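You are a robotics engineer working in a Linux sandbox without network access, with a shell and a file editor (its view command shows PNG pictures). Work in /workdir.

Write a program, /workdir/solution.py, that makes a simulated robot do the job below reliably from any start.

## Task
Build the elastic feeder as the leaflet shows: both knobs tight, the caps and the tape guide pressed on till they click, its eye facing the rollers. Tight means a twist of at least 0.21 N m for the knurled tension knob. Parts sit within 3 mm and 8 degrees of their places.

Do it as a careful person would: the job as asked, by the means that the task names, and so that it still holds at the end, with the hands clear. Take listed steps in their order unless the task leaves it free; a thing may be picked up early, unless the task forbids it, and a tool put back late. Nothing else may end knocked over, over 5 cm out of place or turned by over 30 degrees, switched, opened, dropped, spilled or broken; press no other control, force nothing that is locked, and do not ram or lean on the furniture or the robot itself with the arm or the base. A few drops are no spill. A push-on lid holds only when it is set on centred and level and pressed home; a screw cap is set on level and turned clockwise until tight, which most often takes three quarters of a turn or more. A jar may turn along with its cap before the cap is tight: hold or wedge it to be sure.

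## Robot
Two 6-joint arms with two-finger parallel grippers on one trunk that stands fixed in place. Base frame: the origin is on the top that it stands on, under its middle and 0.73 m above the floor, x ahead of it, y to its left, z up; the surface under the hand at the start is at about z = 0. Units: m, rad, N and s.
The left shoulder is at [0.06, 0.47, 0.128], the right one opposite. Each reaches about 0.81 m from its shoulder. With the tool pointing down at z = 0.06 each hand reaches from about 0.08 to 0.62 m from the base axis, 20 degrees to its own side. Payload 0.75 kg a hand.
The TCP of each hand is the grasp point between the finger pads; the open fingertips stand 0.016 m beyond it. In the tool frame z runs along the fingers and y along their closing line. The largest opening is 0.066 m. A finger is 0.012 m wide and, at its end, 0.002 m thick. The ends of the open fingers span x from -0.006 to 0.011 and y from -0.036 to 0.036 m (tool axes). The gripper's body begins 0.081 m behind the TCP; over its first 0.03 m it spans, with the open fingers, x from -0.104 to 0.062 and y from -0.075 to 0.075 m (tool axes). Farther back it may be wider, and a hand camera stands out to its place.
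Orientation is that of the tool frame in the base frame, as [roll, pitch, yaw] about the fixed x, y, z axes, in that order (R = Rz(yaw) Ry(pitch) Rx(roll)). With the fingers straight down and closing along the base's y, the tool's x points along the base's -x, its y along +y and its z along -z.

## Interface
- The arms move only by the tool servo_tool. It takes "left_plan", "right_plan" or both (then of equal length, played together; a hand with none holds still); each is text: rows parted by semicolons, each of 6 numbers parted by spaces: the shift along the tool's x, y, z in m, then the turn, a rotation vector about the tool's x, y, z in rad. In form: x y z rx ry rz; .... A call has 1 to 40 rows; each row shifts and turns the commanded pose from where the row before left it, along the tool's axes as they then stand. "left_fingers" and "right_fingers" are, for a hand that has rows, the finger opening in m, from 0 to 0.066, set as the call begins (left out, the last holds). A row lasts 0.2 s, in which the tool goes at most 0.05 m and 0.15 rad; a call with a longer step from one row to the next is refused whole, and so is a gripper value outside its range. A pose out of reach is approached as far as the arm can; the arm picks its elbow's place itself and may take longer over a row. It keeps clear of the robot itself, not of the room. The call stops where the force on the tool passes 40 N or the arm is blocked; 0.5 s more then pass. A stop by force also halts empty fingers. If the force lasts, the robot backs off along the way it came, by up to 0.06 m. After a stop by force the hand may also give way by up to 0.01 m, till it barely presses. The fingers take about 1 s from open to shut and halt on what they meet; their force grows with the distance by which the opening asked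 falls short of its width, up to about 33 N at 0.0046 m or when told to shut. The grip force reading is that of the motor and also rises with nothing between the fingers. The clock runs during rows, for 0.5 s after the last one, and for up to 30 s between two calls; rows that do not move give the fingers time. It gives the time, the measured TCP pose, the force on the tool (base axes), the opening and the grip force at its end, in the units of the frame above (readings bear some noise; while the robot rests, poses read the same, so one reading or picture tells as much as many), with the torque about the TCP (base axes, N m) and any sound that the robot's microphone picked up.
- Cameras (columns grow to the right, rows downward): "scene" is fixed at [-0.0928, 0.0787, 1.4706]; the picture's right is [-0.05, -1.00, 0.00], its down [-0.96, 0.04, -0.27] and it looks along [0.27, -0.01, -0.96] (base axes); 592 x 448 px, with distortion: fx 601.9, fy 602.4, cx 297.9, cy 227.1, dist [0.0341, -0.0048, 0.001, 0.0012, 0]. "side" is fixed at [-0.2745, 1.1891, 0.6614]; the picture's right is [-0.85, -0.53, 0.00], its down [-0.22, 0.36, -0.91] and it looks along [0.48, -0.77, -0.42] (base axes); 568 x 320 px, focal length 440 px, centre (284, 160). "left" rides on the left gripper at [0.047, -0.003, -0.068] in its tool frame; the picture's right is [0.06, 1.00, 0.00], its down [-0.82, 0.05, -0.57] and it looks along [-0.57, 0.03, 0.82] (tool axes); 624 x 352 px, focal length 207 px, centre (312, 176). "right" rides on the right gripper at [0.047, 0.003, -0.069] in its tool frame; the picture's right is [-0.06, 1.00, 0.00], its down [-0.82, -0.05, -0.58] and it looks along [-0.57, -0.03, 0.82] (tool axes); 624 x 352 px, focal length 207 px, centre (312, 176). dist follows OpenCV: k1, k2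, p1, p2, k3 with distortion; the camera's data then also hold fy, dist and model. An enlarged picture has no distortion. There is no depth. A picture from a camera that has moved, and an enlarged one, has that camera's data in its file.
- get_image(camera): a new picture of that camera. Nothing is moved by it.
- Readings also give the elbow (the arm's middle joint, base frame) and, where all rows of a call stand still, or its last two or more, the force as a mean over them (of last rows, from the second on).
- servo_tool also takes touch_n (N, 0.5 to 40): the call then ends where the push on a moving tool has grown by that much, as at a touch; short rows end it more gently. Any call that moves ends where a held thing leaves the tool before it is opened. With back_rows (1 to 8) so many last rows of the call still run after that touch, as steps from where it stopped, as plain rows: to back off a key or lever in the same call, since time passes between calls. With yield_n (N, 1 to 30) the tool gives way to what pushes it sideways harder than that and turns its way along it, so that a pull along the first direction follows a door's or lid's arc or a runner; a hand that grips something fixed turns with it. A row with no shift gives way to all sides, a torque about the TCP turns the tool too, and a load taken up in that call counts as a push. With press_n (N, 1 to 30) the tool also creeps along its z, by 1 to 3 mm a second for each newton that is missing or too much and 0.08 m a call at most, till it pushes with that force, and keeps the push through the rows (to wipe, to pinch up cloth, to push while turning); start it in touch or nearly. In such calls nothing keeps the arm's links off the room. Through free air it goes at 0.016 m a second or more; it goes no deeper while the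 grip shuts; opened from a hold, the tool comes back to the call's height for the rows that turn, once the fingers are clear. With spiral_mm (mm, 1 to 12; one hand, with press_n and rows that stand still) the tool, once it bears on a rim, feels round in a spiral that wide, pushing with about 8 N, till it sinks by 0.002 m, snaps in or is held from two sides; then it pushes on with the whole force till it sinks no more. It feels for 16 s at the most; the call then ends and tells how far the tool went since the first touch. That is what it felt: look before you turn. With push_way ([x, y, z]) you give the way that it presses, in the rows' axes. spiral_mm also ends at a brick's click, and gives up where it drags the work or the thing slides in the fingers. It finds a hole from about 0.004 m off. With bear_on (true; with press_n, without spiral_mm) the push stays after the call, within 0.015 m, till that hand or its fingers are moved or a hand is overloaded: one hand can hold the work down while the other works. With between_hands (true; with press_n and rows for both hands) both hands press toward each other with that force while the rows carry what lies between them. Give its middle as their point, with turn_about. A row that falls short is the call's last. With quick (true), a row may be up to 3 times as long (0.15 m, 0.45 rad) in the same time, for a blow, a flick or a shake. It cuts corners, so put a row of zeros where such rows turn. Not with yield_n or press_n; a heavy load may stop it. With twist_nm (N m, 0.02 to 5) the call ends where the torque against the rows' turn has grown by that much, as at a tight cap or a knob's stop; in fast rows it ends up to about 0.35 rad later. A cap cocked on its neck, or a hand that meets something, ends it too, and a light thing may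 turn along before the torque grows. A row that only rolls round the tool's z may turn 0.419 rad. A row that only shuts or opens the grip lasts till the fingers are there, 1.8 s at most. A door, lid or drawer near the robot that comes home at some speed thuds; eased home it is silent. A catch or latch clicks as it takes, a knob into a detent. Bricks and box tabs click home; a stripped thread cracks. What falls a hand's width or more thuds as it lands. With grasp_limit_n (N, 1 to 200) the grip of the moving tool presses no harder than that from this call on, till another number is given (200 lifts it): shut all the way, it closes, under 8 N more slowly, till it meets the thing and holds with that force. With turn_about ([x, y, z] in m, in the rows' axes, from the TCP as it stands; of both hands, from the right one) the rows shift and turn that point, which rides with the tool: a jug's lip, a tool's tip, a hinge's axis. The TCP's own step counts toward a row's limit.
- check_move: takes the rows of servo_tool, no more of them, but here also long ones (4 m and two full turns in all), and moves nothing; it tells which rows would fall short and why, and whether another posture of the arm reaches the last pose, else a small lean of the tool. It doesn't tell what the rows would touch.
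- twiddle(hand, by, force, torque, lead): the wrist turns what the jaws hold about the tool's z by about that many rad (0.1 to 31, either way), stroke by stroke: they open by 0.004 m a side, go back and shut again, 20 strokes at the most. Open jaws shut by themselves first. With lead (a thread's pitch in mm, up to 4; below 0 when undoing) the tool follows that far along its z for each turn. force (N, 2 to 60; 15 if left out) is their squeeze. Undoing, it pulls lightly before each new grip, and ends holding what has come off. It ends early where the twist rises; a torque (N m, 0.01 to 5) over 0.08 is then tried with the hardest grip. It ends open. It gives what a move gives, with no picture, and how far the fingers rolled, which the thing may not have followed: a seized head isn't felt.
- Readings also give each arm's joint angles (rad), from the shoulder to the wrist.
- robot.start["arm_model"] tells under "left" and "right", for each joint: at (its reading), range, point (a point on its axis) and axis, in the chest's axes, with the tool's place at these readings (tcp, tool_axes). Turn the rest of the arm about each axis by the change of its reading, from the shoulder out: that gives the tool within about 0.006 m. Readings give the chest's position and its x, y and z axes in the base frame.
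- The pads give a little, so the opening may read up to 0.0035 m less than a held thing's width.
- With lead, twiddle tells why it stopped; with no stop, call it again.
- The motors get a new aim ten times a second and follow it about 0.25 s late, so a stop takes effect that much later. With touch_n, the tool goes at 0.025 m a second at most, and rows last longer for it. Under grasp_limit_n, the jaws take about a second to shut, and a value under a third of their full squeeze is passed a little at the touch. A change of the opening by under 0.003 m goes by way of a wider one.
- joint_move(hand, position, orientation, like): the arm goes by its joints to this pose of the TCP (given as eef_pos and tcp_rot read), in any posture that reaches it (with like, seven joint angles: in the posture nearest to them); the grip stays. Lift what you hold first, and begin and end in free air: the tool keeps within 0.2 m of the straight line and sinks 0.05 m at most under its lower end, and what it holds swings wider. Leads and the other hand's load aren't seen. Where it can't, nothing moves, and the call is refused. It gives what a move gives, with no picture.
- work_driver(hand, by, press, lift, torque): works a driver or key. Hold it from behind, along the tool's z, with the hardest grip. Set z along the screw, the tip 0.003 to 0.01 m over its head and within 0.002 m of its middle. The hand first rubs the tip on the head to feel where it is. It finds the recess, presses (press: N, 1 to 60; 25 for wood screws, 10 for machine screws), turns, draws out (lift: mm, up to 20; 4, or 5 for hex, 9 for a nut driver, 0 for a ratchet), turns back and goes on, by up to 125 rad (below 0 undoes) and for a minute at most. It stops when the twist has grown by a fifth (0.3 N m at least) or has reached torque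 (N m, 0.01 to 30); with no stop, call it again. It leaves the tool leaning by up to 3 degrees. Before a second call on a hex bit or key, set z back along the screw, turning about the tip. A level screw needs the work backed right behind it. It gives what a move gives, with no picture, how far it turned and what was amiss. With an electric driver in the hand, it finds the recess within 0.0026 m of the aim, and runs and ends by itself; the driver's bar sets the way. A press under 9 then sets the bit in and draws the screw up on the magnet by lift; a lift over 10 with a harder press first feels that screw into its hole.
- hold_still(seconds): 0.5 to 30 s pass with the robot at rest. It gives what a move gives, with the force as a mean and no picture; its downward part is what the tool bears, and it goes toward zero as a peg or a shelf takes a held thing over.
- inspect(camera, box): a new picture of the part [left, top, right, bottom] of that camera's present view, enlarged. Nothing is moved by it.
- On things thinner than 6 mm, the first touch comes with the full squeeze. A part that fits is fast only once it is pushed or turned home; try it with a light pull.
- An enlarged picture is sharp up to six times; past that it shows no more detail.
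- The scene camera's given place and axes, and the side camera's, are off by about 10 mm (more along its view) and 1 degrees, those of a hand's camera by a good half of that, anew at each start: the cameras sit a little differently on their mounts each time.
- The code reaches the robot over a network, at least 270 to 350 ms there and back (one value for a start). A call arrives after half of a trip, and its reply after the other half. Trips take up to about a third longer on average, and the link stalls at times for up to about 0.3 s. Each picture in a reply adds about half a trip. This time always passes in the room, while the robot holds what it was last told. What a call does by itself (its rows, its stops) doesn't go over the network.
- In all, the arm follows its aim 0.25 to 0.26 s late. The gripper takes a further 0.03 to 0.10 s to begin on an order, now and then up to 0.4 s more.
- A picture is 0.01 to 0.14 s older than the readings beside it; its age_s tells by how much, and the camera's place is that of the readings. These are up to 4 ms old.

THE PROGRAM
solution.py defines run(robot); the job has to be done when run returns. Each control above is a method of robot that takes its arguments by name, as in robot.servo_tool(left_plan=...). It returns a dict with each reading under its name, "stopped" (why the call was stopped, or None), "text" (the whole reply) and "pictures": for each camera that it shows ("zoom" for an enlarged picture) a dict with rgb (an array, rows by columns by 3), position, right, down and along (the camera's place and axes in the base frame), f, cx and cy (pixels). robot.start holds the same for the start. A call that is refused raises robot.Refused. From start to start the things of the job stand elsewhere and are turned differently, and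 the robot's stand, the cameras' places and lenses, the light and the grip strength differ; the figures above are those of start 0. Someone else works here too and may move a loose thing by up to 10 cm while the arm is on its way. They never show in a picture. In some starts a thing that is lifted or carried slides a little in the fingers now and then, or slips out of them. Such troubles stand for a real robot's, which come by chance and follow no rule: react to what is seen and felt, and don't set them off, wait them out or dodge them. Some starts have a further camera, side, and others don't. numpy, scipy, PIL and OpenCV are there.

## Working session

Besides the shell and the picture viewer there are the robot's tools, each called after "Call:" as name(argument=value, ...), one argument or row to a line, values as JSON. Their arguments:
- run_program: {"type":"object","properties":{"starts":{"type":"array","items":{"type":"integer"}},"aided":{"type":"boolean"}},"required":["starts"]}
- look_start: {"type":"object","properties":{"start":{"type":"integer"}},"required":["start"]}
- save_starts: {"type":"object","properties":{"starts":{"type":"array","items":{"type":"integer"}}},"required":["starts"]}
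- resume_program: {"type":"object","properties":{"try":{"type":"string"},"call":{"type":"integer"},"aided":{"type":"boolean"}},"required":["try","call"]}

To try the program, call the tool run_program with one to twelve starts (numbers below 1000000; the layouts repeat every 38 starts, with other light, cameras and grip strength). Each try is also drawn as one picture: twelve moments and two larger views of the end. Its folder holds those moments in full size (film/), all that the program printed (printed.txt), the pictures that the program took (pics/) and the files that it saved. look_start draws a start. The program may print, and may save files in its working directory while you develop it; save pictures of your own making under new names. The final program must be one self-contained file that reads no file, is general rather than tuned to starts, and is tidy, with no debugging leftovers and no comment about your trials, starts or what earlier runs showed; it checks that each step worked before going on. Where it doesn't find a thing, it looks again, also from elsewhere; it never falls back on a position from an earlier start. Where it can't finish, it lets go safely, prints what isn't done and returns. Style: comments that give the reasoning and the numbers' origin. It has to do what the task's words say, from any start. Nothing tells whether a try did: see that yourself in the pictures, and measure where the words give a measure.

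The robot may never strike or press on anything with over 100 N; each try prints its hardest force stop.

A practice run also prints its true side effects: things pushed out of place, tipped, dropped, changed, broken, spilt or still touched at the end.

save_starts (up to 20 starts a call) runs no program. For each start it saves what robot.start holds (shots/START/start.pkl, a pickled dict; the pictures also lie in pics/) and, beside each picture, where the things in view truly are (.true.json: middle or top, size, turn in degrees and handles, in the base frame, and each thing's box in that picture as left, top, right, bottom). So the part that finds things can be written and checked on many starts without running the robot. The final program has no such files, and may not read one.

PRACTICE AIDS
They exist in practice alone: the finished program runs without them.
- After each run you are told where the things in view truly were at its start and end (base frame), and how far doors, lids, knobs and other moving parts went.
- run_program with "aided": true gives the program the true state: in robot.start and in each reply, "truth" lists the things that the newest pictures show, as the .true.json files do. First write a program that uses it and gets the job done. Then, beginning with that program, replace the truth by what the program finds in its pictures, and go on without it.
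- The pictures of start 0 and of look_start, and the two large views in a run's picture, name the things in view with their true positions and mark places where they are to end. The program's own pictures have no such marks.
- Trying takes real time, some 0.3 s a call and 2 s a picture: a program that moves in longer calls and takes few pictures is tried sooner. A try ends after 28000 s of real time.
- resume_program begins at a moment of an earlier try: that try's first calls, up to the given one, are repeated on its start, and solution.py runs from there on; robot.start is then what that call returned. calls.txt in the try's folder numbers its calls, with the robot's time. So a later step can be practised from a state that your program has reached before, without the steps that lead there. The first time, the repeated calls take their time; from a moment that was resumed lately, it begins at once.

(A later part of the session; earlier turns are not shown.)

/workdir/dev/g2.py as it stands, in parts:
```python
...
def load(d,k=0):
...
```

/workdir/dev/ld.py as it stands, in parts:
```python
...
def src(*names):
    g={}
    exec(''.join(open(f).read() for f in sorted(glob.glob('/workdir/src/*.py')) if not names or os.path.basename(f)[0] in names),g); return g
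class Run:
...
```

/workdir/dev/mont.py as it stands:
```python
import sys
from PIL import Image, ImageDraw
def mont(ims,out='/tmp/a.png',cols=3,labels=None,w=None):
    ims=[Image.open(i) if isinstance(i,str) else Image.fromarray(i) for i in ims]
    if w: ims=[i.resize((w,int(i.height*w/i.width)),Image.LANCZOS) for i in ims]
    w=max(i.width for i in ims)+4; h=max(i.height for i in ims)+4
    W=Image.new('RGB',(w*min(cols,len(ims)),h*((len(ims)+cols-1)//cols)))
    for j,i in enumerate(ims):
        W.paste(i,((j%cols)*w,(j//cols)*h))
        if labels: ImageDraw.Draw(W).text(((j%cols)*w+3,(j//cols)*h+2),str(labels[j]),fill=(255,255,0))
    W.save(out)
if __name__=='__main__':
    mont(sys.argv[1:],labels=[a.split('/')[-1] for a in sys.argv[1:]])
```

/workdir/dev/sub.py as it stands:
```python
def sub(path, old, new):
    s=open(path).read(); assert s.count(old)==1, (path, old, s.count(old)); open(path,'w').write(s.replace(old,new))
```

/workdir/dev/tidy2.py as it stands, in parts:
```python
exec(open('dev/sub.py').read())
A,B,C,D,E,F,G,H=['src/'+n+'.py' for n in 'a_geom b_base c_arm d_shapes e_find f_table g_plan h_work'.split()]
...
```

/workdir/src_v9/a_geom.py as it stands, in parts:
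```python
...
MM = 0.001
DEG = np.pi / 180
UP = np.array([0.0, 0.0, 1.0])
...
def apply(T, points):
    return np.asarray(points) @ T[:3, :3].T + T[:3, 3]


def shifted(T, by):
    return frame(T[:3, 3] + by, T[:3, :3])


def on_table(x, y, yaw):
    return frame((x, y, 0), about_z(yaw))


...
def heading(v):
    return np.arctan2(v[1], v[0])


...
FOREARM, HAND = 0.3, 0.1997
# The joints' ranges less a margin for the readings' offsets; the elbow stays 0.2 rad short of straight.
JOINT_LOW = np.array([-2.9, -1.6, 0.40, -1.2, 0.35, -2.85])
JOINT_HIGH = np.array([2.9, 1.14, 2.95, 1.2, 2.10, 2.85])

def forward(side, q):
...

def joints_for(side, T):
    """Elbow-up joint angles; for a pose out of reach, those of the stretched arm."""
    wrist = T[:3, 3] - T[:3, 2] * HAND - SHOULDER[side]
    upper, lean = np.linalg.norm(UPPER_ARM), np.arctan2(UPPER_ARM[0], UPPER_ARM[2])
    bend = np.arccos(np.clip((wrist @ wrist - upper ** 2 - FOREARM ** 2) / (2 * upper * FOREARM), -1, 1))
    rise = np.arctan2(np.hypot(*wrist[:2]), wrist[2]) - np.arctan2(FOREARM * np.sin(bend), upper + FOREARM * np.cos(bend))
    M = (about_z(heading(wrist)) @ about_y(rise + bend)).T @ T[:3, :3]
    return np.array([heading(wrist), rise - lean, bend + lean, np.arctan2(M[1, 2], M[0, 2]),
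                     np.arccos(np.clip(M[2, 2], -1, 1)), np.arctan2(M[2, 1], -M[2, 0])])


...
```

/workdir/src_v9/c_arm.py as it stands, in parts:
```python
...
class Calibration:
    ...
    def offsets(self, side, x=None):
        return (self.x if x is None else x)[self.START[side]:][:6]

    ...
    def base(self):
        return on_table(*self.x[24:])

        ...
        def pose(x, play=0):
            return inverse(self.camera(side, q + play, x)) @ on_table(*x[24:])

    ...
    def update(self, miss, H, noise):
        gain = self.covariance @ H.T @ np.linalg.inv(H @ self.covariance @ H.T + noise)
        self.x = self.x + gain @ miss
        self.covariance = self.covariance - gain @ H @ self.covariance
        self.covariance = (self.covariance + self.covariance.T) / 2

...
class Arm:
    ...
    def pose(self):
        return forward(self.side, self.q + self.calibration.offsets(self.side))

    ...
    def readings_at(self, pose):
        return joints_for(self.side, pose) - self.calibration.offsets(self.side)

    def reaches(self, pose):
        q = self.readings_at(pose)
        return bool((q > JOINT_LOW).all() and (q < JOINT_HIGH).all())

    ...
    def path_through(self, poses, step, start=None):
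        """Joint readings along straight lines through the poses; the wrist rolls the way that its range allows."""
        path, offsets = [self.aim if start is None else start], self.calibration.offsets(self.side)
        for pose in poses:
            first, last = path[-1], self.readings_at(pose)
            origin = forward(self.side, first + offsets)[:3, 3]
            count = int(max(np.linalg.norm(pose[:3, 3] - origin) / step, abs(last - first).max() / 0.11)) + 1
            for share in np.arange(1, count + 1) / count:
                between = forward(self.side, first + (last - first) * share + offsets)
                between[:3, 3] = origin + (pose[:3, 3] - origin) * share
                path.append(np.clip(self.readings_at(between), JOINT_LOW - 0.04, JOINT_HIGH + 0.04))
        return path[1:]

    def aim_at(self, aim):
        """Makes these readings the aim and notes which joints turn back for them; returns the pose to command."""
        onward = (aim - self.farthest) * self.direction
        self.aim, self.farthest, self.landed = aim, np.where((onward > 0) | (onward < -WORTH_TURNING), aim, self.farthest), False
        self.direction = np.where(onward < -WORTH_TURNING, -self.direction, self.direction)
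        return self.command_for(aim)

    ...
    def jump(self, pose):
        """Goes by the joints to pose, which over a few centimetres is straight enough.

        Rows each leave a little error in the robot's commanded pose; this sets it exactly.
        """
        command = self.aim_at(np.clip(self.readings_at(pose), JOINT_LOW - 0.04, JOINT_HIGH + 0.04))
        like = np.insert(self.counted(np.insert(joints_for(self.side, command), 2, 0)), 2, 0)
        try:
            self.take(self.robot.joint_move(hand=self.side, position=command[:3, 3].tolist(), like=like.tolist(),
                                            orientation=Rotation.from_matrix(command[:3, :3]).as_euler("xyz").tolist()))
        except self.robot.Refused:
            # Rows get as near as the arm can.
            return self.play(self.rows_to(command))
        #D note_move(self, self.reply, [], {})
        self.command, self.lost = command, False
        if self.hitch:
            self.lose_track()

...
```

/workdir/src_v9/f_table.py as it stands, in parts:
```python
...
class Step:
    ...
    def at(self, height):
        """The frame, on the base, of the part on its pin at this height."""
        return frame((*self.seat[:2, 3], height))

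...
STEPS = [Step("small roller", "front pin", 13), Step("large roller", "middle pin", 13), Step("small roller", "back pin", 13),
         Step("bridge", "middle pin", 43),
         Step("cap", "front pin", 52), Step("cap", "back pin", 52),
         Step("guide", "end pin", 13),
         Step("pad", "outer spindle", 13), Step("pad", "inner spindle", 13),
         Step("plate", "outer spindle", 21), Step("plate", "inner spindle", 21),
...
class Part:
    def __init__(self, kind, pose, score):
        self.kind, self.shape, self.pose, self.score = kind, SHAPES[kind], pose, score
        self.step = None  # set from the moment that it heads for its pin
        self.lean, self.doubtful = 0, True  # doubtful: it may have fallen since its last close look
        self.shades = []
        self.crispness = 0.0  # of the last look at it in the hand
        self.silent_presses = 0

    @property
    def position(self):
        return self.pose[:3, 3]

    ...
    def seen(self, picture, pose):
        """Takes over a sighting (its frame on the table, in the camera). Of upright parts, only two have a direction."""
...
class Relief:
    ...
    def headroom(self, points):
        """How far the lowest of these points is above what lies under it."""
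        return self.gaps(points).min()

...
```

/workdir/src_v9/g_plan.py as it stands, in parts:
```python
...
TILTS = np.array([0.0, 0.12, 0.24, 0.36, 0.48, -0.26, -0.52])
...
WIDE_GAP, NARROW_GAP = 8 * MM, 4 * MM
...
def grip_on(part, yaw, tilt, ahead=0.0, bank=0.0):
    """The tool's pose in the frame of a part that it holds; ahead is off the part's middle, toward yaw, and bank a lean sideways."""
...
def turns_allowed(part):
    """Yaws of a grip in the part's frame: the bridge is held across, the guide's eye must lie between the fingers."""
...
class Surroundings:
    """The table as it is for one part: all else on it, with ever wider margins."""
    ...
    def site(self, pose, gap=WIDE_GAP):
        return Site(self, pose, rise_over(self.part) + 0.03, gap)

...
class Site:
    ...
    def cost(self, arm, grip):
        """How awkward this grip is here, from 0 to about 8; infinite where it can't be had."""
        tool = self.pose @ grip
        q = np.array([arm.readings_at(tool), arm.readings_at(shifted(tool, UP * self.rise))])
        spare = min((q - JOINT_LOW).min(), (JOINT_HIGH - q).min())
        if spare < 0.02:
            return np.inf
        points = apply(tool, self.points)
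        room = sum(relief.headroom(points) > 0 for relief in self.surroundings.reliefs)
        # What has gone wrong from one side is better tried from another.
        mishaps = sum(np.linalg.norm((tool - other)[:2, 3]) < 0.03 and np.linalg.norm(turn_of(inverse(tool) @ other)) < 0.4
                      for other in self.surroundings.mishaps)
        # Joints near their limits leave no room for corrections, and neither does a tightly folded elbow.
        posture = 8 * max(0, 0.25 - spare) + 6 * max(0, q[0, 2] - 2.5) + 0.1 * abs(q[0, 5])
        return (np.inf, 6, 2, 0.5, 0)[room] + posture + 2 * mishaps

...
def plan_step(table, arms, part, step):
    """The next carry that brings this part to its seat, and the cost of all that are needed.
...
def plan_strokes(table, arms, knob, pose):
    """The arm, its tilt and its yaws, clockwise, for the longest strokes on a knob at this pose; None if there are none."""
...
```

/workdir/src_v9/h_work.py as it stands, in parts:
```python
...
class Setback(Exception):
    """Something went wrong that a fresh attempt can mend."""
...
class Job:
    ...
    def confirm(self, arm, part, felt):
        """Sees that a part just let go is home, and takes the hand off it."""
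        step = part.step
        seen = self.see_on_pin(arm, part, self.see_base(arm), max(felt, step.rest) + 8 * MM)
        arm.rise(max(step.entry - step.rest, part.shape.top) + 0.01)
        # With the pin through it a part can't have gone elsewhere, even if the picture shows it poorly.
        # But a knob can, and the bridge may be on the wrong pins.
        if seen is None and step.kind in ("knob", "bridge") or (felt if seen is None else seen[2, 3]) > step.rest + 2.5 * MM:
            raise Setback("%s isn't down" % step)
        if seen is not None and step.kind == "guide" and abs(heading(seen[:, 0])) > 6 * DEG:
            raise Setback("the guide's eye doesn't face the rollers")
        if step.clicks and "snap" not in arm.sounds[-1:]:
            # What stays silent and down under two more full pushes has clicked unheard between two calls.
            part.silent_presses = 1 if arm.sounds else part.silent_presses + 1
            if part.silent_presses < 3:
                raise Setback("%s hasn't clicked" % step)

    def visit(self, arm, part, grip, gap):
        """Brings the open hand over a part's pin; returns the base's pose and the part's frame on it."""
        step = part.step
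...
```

```bash
cd /workdir/dev; cat > h6.py <<'E'
from ld import *
g=src('a'); globals().update(g)
runs=sorted(d for p in('027','028','030','031','032') for d in glob.glob('/workdir/runs/%s_start*'%p))
rows=[]
for d in runs:
    r=Run(d)
    for n,s,aim,q,trim,dirn in r.keep['moves']:
        if r.calls[n-1][0]=='joint_move':
            e=(forward(s,q)-forward(s,aim))[:3,3]
            rows.append((aim[2],np.linalg.norm(e)*1e3,e[2]*1e3,os.path.basename(d),n,q[2]))
a=np.array([r[:3] for r in rows])
for lo,hi in zip([0,.4,.45,.5,.55,.6,.7,.9,1.3],[.4,.45,.5,.55,.6,.7,.9,1.3,4]):
    m=(a[:,0]>=lo)&(a[:,0]<hi); 
    if m.any(): print(lo,hi,m.sum(),'err med %.1f p90 %.1f max %.1f'%(np.median(a[m,1]),np.percentile(a[m,1],90),a[m,1].max()))
for r in rows:
    if r[0]<.5: print('%.2f %.1f %.1f %s %d q %.2f'%r)
print([ (os.path.basename(d),sum('truth' in c[2] for c in Run(d).calls if isinstance(c[2],dict))) for d in sorted(glob.glob('/workdir/runs/02[1-9]*')) if os.path.exists(d+'/log.pkl') and any('truth' in c[2] for c in Run(d).calls if isinstance(c[2],dict))])
E
python h6.py; grep "== the knob" ../runs/032_start157/dbg.txt
```

```text
0 0.4 1 err med 18.8 p90 18.8 max 18.8
0.4 0.45 3 err med 3.6 p90 13.9 max 16.5
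0.45 0.5 4 err med 2.5 p90 3.6 max 4.0
0.5 0.55 15 err med 2.5 p90 6.3 max 12.1
0.55 0.6 40 err med 1.9 p90 3.0 max 6.4
0.6 0.7 224 err med 1.9 p90 4.1 max 9.6
0.7 0.9 935 err med 1.6 p90 3.7 max 11.2
0.9 1.3 1651 err med 1.3 p90 3.0 max 12.3
1.3 4 5311 err med 1.2 p90 2.9 max 14.2
0.45 1.2 -1.0 028_start25 15 q 0.46
0.44 2.4 -1.7 028_start25 720 q 0.40
0.49 2.4 -0.7 028_start26 1015 q 0.48
0.47 2.7 -2.4 030_start119 790 q 0.50
0.48 4.0 -3.7 030_start119 794 q 0.47
0.44 16.5 -16.4 030_start25 15 q 0.43
0.44 3.6 -3.3 030_start25 722 q 0.42
0.38 18.8 -18.8 032_start157 758 q 0.36
[('021_start0', 125), ('022_start11', 423), ('022_start4', 502), ('023_start4', 220), ('025_start2', 1382), ('026_start12', 368), ('026_start7', 325), ('029_start21', 457), ('029_start25', 508)]
[610] == the knob on the outer spindle left cost 2.2 direct [ 0.166 -0.108] tilt 0.12 lean 0.0
[741] == the knob on the inner spindle right cost 5.3 direct [ 0.583 -0.158] tilt 0.26 lean 0.0
[783] == the knob on the inner spindle right cost 4.5 direct [ 0.15  -0.197] tilt 0.24 lean 0.0
```

```bash
cd /workdir/dev; cat > h7.py <<'E'
from ld import *
for d in ['022_start11','022_start4','025_start2','026_start12','026_start7','029_start21','029_start25']:
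    r=Run(d); last=None; base=None
    for i,c in enumerate(r.calls):
        if isinstance(c[2],dict):
            for t in c[2].get('truth') or []:
                if 'guide' in t['name']: last=(i+1,t['centre'],t['yaw'],t.get('tilt'))
                if 'base' in t['name']: base=t['yaw']
    print(d,base,last)
E
python h7.py; grep -h "on pin guide" ../runs/0{24,27,28,30,31,32}*/dbg.txt | sed -E 's/.*yaw (\S+).*/\1/' | sort -n | uniq -c | tr '\n' ' ' | sed -E 's/ +/ /g'; cat > h8.py <<'E'
# plans for all steps in logged layouts
from g2 import *
runs={}
for p in ('024','027','028','031','032'):
    for d in sorted(glob.glob('/workdir/runs/%s_start*'%p)): runs[int(d.split('start')[1])%38]=d
out={}
for lay in sorted(runs)[int(sys.argv[1])::2]:
    d=runs[lay]; n=len(Run(d).keep['steps'])
    for k in range(n-1):
        t,A=load(d,k); step=STEPS[k+1]
        ps=[p for p in t.loose if p.kind==step.kind and p.winding in(step.winding,None)]
        if not ps: continue
        c,carry,direct=min((plan_step(t,A,p,step) for p in ps),key=lambda x:x[0])
        out[lay,k+1]=(round(c,1),direct,carry.arm.side[0],round(float(np.arcsin(abs(carry.grip[2,0]))),2)) if np.isfinite(c) else None
        if step.kind=='knob':
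            pl=plan_strokes(t,A,ps[0],t.calibration.base@step.at(step.rest)); out[lay,k+101]=pl and (pl[0].side[0],pl[1],len(pl[2]))
pickle.dump(out,open(sys.argv[2]+sys.argv[1],'wb'))
E
python h8.py 0 /tmp/old & python h8.py 1 /tmp/old; wait
```

```text
022_start11 -90.0 None
022_start4 -71.0 None
025_start2 108.0 None
026_start12 -70.0 None
026_start7 -116.0 None
029_start21 91.0 None
029_start25 -90.0 None
 1 -7.5 1 -4.5 3 -3.0 9 -1.5 3 -0.0 12 0.0 15 1.5 4 3.0 1 4.5 
```

```bash
cd /workdir; grep -n "JOINT_LOW" src/*.py; python - <<'E'
exec(open('dev/sub.py').read())
A='src/a_geom.py'; C='src/c_arm.py'; P='src/g_plan.py'; H='src/h_work.py'; F='src/f_table.py'
sub(A,'''# The joints' ranges less a margin for the readings' offsets; the elbow stays 0.2 rad short of straight.
JOINT_LOW = np.array([-2.9, -1.6, 0.40, -1.2, 0.35, -2.85])
''','''# The joints' ranges less a margin for the readings' offsets. The elbow stays bent, since a straighter arm
# reaches only 7 mm farther and misses its aim by centimetres.
LEAST_BEND = 0.3
JOINT_LOW = np.array([-2.9, -1.6, 0.2 + LEAST_BEND, -1.2, 0.35, -2.85])
''')
sub(A,'''def joints_for(side, T):
    """Elbow-up joint angles; for a pose out of reach, those of the stretched arm."""''','''def joints_for(side, T, least_bend=0.0):
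    """Elbow-up joint angles; for a pose out of reach, those of the arm stretched toward it."""''')
sub(A,"(2 * upper * FOREARM), -1, 1))","(2 * upper * FOREARM), -1, np.cos(least_bend)))")
sub(C,'''    def reaches(self, pose):
''','''    def readings_near(self, pose):
        """The readings at pose or, if that is out of reach, at a pose close to it."""
        q = joints_for(self.side, pose, LEAST_BEND) - self.calibration.offsets(self.side)
        return np.clip(q, JOINT_LOW - 0.04, JOINT_HIGH + 0.04)

    def reaches(self, pose):
''')
sub(C,"path.append(np.clip(self.readings_at(between), JOINT_LOW - 0.04, JOINT_HIGH + 0.04))","path.append(self.readings_near(between))")
sub(C,"first, last = path[-1], self.readings_at(pose)","first, last = path[-1], self.readings_near(pose)")
sub(C,"command = self.aim_at(np.clip(self.readings_at(pose), JOINT_LOW - 0.04, JOINT_HIGH + 0.04))","command = self.aim_at(self.readings_near(pose))")
sub(P,'''        # Joints near their limits leave no room for corrections, and neither does a tightly folded elbow.
        posture = 8 * max(0, 0.25 - spare) + 6 * max(0, q[0, 2] - 2.5) + 0.1 * abs(q[0, 5])
''','''        # Joints near their limits leave no room for corrections, and neither does a folded or nearly straight elbow.
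        posture = 8 * max(0, 0.25 - spare) + max(0, 6 * (q[0, 2] - 2.5), 15 * (0.7 - q[1, 2])) + 0.1 * abs(q[0, 5])
''')
sub(F,"        self.silent_presses = 0\n","        self.presses_due = 3\n")
sub(H,'''        if seen is not None and step.kind == "guide" and abs(heading(seen[:, 0])) > 6 * DEG:
            raise Setback("the guide's eye doesn't face the rollers")
        if step.clicks and "snap" not in arm.sounds[-1:]:
            # What stays silent and down under two more full pushes has clicked unheard between two calls.
            part.silent_presses = 1 if arm.sounds else part.silent_presses + 1
            if part.silent_presses < 3:
                raise Setback("%s hasn't clicked" % step)
''','''        # What stays silent and down under two more full pushes has clicked unheard between two calls.
        part.presses_due = {"snap": 0, "pop": 2}[arm.sounds[-1]] if arm.sounds else part.presses_due - 1
        if step.clicks and part.presses_due > 0:
            raise Setback("%s hasn't clicked" % step)
        if seen is not None and step.kind == "guide" and abs(heading(seen[:, 0])) > 6 * DEG:
            raise Setback("the guide's eye doesn't face the rollers")
''')
E
python dev/build.py; python dev/undef.py | head -1; cd dev; python h8.py 0 /tmp/new & python h8.py 1 /tmp/new; wait; python - <<'E'
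import pickle
o={};n={}
for i in '01': o.update(pickle.load(open('/tmp/old'+i,'rb'))); n.update(pickle.load(open('/tmp/new'+i,'rb')))
print(len(o),'layouts',len({k[0] for k in o}))
for k in sorted(o):
    if o[k] is None or n[k] is None or o[k][1:]!=n[k][1:] or k[1]<100 and n[k][0]>8: print(k,o[k],n[k])
E
```

```text
src/a_geom.py:102:JOINT_LOW = np.array([-2.9, -1.6, 0.40, -1.2, 0.35, -2.85])
src/c_arm.py:171:        return bool((q > JOINT_LOW).all() and (q < JOINT_HIGH).all())
src/c_arm.py:188:                path.append(np.clip(self.readings_at(between), JOINT_LOW - 0.04, JOINT_HIGH + 0.04))
src/c_arm.py:295:        command = self.aim_at(np.clip(self.readings_at(pose), JOINT_LOW - 0.04, JOINT_HIGH + 0.04))
src/g_plan.py:117:        spare = min((q - JOINT_LOW).min(), (JOINT_HIGH - q).min())
2337 lines
undefined set()
486 layouts 27
(1, 5) (np.float64(2.2), True, 'r', 0.0) (np.float64(2.6), True, 'r', 0.12)
(2, 4) (np.float64(2.2), True, 'r', 0.0) (np.float64(2.5), True, 'r', 0.12)
(2, 9) (np.float64(2.7), True, 'l', 0.26) (np.float64(3.7), True, 'l', 0.36)
(3, 6) (np.float64(3.9), True, 'l', 0.36) (np.float64(4.1), True, 'l', 0.48)
(3, 16) (np.float64(1.6), True, 'r', 0.0) (np.float64(2.7), True, 'r', 0.12)
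(4, 6) (np.float64(2.4), True, 'r', 0.0) (np.float64(2.7), True, 'r', 0.12)
(5, 4) (np.float64(2.2), True, 'r', 0.0) (np.float64(2.5), True, 'r', 0.12)
(5, 6) (np.float64(3.3), True, 'r', 0.24) (np.float64(3.6), True, 'r', 0.26)
(5, 16) (np.float64(5.3), True, 'r', 0.26) (np.float64(5.6), True, 'r', 0.36)
(6, 2) (np.float64(0.8), True, 'r', 0.0) (np.float64(1.5), True, 'r', 0.12)
(6, 5) (np.float64(2.7), True, 'r', 0.12) (np.float64(3.0), True, 'l', 0.24)
(7, 1) (np.float64(0.9), True, 'r', 0.0) (np.float64(1.1), True, 'r', 0.12)
(7, 15) (np.float64(4.0), True, 'r', 0.24) (np.float64(4.5), False, 'r', 0.0)
(8, 16) (np.float64(1.7), True, 'r', 0.0) (np.float64(2.7), True, 'r', 0.12)
(10, 2) (np.float64(1.7), True, 'r', 0.24) (np.float64(2.1), True, 'r', 0.26)
(10, 4) (np.float64(3.4), True, 'r', 0.24) (np.float64(3.5), True, 'r', 0.36)
(11, 13) (np.float64(1.0), True, 'r', 0.0) (np.float64(1.0), True, 'r', 0.12)
(11, 15) (np.float64(0.9), True, 'r', 0.0) (np.float64(2.2), True, 'r', 0.12)
(13, 8) (np.float64(1.1), True, 'l', 0.12) (np.float64(1.5), True, 'l', 0.24)
(13, 10) (np.float64(0.7), True, 'l', 0.12) (np.float64(1.0), True, 'l', 0.24)
(13, 14) (np.float64(1.3), True, 'l', 0.12) (np.float64(1.5), True, 'l', 0.24)
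(14, 6) None None
(14, 16) (np.float64(4.0), True, 'r', 0.24) (np.float64(4.5), False, 'r', 0.0)
(16, 1) (np.float64(2.5), True, 'r', 0.36) (np.float64(2.5), True, 'l', 0.48)
(16, 5) (np.float64(5.3), True, 'r', 0.52) (np.float64(6.0), False, 'r', 0.0)
(16, 15) (np.float64(3.0), True, 'r', 0.12) (np.float64(3.9), True, 'r', 0.24)
(18, 2) (np.float64(1.3), True, 'r', 0.0) (np.float64(1.6), True, 'r', 0.24)
(18, 5) (np.float64(2.3), True, 'r', 0.0) (np.float64(2.7), True, 'r', 0.12)
(18, 11) (np.float64(0.3), True, 'l', 0.0) (np.float64(0.6), True, 'l', 0.12)
(18, 12) (np.float64(1.4), True, 'l', 0.26) (np.float64(2.0), True, 'l', 0.36)
(18, 116) ('l', np.float64(0.36), 13) ('l', np.float64(0.36), 12)
(22, 3) (np.float64(9.5), False, 'r', 0.26) (np.float64(9.5), False, 'r', 0.26)
(22, 6) (np.float64(3.5), True, 'r', 0.26) (np.float64(3.7), True, 'r', 0.36)
(22, 10) (np.float64(1.3), True, 'l', 0.26) (np.float64(1.3), True, 'r', 0.26)
(22, 15) (np.float64(4.5), True, 'r', 0.24) (np.float64(4.5), False, 'r', 0.0)
(24, 1) (np.float64(1.3), True, 'r', 0.12) (np.float64(1.5), True, 'l', 0.24)
(25, 2) (np.float64(0.7), True, 'r', 0.0) (np.float64(1.0), True, 'r', 0.12)
(25, 10) (np.float64(2.6), True, 'l', 0.48) (np.float64(2.9), True, 'l', 0.52)
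(25, 14) (np.float64(2.0), True, 'l', 0.36) (np.float64(2.5), True, 'l', 0.48)
(25, 16) (np.float64(1.9), True, 'r', 0.0) (np.float64(4.3), True, 'r', 0.26)
(26, 12) (np.float64(0.2), True, 'l', 0.0) (np.float64(0.5), True, 'l', 0.12)
```

```bash
cd /workdir/dev; grep -E "guide" ../runs/027_start14/dbg.txt | head -12 | cut -c1-150; cat > h9.py <<'E'
from g2 import *
runs={}
for p in ('024','027','028','031','032'):
    for d in sorted(glob.glob('/workdir/runs/%s_start*'%p)): runs[int(d.split('start')[1])%38]=d
for lay in sorted(runs)[int(sys.argv[1])::2]:
    t,A=load(runs[lay],5); p=[p for p in t.loose if p.kind=='guide']
    if not p: continue
    p=p[0]; y0=heading(p.pose[:,0]); cs=[]
    for yaw in np.arange(0,180,30)*DEG:
        p.pose=on_table(*p.position[:2],y0+yaw); cs.append(plan_step(t,A,p,STEPS[6])[0])
    if max(cs)>7: print(lay,p.position[:2].round(3),round(y0/DEG),t.leaflet[:2,3].round(2),np.round(cs,1))
E
python h9.py 0 & python h9.py 1; wait
```

```text
[56] new guide [ 0.406 -0.238] 0.65 []
[205] new guide [ 0.388 -0.248] 0.55 []
[263] SETBACK no hand can take the guide
[263] == the guide on the end pin right cost 2.2 direct [ 0.398 -0.24 ] tilt 0.00 lean 0.0
[267] measure guide [-0.1  1.1] yaw -93 z 0.0 0.63
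[268] == the guide on the end pin right cost 2.1 direct [ 0.407 -0.235] tilt 0.00 lean 0.0
[272] measure guide [0.4 0.5] yaw -99 z 0.1 0.58
[275] measure guide [-0.1 -0. ] yaw -101 z 0.7 0.61
[278] measure guide [ 0.1 -0.1] yaw -100 z 0.2 0.59
[281] load guide [ 1.6 -0.5 21.9] moved [-0.4 -0.6  0. ] [ 0.1  0.2 -0. ] 0.57
[284] load guide [ 1.6 -0.5 21.8] moved [0.1 0.  0.2] [-0.1 -0.   0. ] 0.61
[288] load guide [ 1.5 -0.4 22. ] moved [-0.1 -0.  -0.2] [-0.   0.1 -0. ] 0.63
1 [ 0.206 -0.302] -69 [0.53 0.09] [8.6 5.  5.1 6.8 inf inf]
8 [0.114 0.041] 18 [0.42 0.04] [7.8 5.3 3.8 3.7 3.7 3.9]
14 [ 0.4  -0.24] 79 [0.46 0.04] [inf inf inf inf inf inf]
25 [ 0.42  -0.191] 10 [ 0.51 -0.1 ] [4.2 2.6 2.1 2.1 4.1 8.1]
```

```bash
cd /workdir/dev; cat > h10.py <<'E'
from g2 import *
for d in ['027_start14','032_start153']:
    t,A=load(d,5); p=[p for p in t.loose if p.kind=='guide'][0]
    print(d,p.position[:2].round(3),[(q.kind,q.position[:2].round(3),round(q.score,2)) for q in t.loose if np.linalg.norm(q.position-p.position)<.12])
t,A=load('032_start153',5); p=[p for p in t.loose if p.kind=='guide'][0]; y0=heading(p.pose[:,0])
for yaw in (120,150):
    p.pose=on_table(*p.position[:2],y0+yaw*DEG); site=Surroundings(t,p).site(p.pose,NARROW_GAP); print('yaw',round(y0/DEG)+yaw)
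    for tilt in TILTS:
        row=[]
        for y in turns_allowed(p)[::2]:
            tool=p.pose@grip_on(p,y,tilt); q=np.array([A[1].readings_at(tool),A[1].readings_at(shifted(tool,UP*site.rise))])
            sp=np.minimum((q-JOINT_LOW).min(0),(JOINT_HIGH-q).min(0)); row.append('%4d%s'%(site.surroundings.reliefs[0].headroom(apply(tool,site.points))/MM,'x%d'%np.argmin(sp) if sp.min()<.02 else '  '))
        print('%5.2f'%tilt,' '.join(row))
E
python h10.py; grep -E "guide" ../runs/032_start153/dbg.txt | head -9 | cut -c1-150
```

```text
027_start14 [ 0.4  -0.24] [('knob', array([ 0.294, -0.289]), np.float32(0.87)), ('guide', array([ 0.4 , -0.24]), np.float32(0.71)), ('guide', array([ 0.388, -0.248]), np.float32(0.55))]
032_start153 [ 0.206 -0.302] [('guide', array([ 0.206, -0.302]), np.float32(0.75)), ('guide', array([ 0.216, -0.276]), np.float32(0.51))]
yaw 51
 0.00  -36    -36    -36    -36    -36  
 0.12  -36    -36    -36    -36    -36  
 0.24  -36    -36    -36    -35    -36  
 0.36  -37    -37    -37    -35    -37  
 0.48  -31    -37    -37    -36    -37  
-0.26  -34    -36    -36    -36    -36  
-0.52  -33    -36    -36    -36    -36  
yaw 81
 0.00  -36    -36    -36    -36    -36  
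 0.12  -36    -36    -35    -36    -36  
 0.24  -36    -36    -35    -36    -36  
 0.36  -37    -37    -35    -37    -37  
 0.48  -37    -37    -34    -37    -37  
-0.26  -36    -36    -36    -36    -35  
-0.52  -36    -36    -31    -36    -36  
[53] new guide [ 0.206 -0.302] 0.75 []
[53] new guide [ 0.216 -0.276] 0.51 []
[281] == the guide on the end pin right cost 5.9 direct [ 0.216 -0.276] tilt 0.36 lean 0.0
[284] SETBACK the guide has gone
[285] == the guide on the end pin right cost 2.2 direct [ 0.204 -0.296] tilt 0.00 lean 0.0
[289] measure guide [ 2.9 -3.5] yaw -92 z 0.0 0.49
[290] == the guide on the end pin right cost 2.2 direct [ 0.203 -0.307] tilt 0.00 lean 0.0
[294] measure guide [0.6 0.1] yaw -78 z -0.3 0.56
[297] measure guide [-0.7 -0.1] yaw -78 z -0.1 0.57
```

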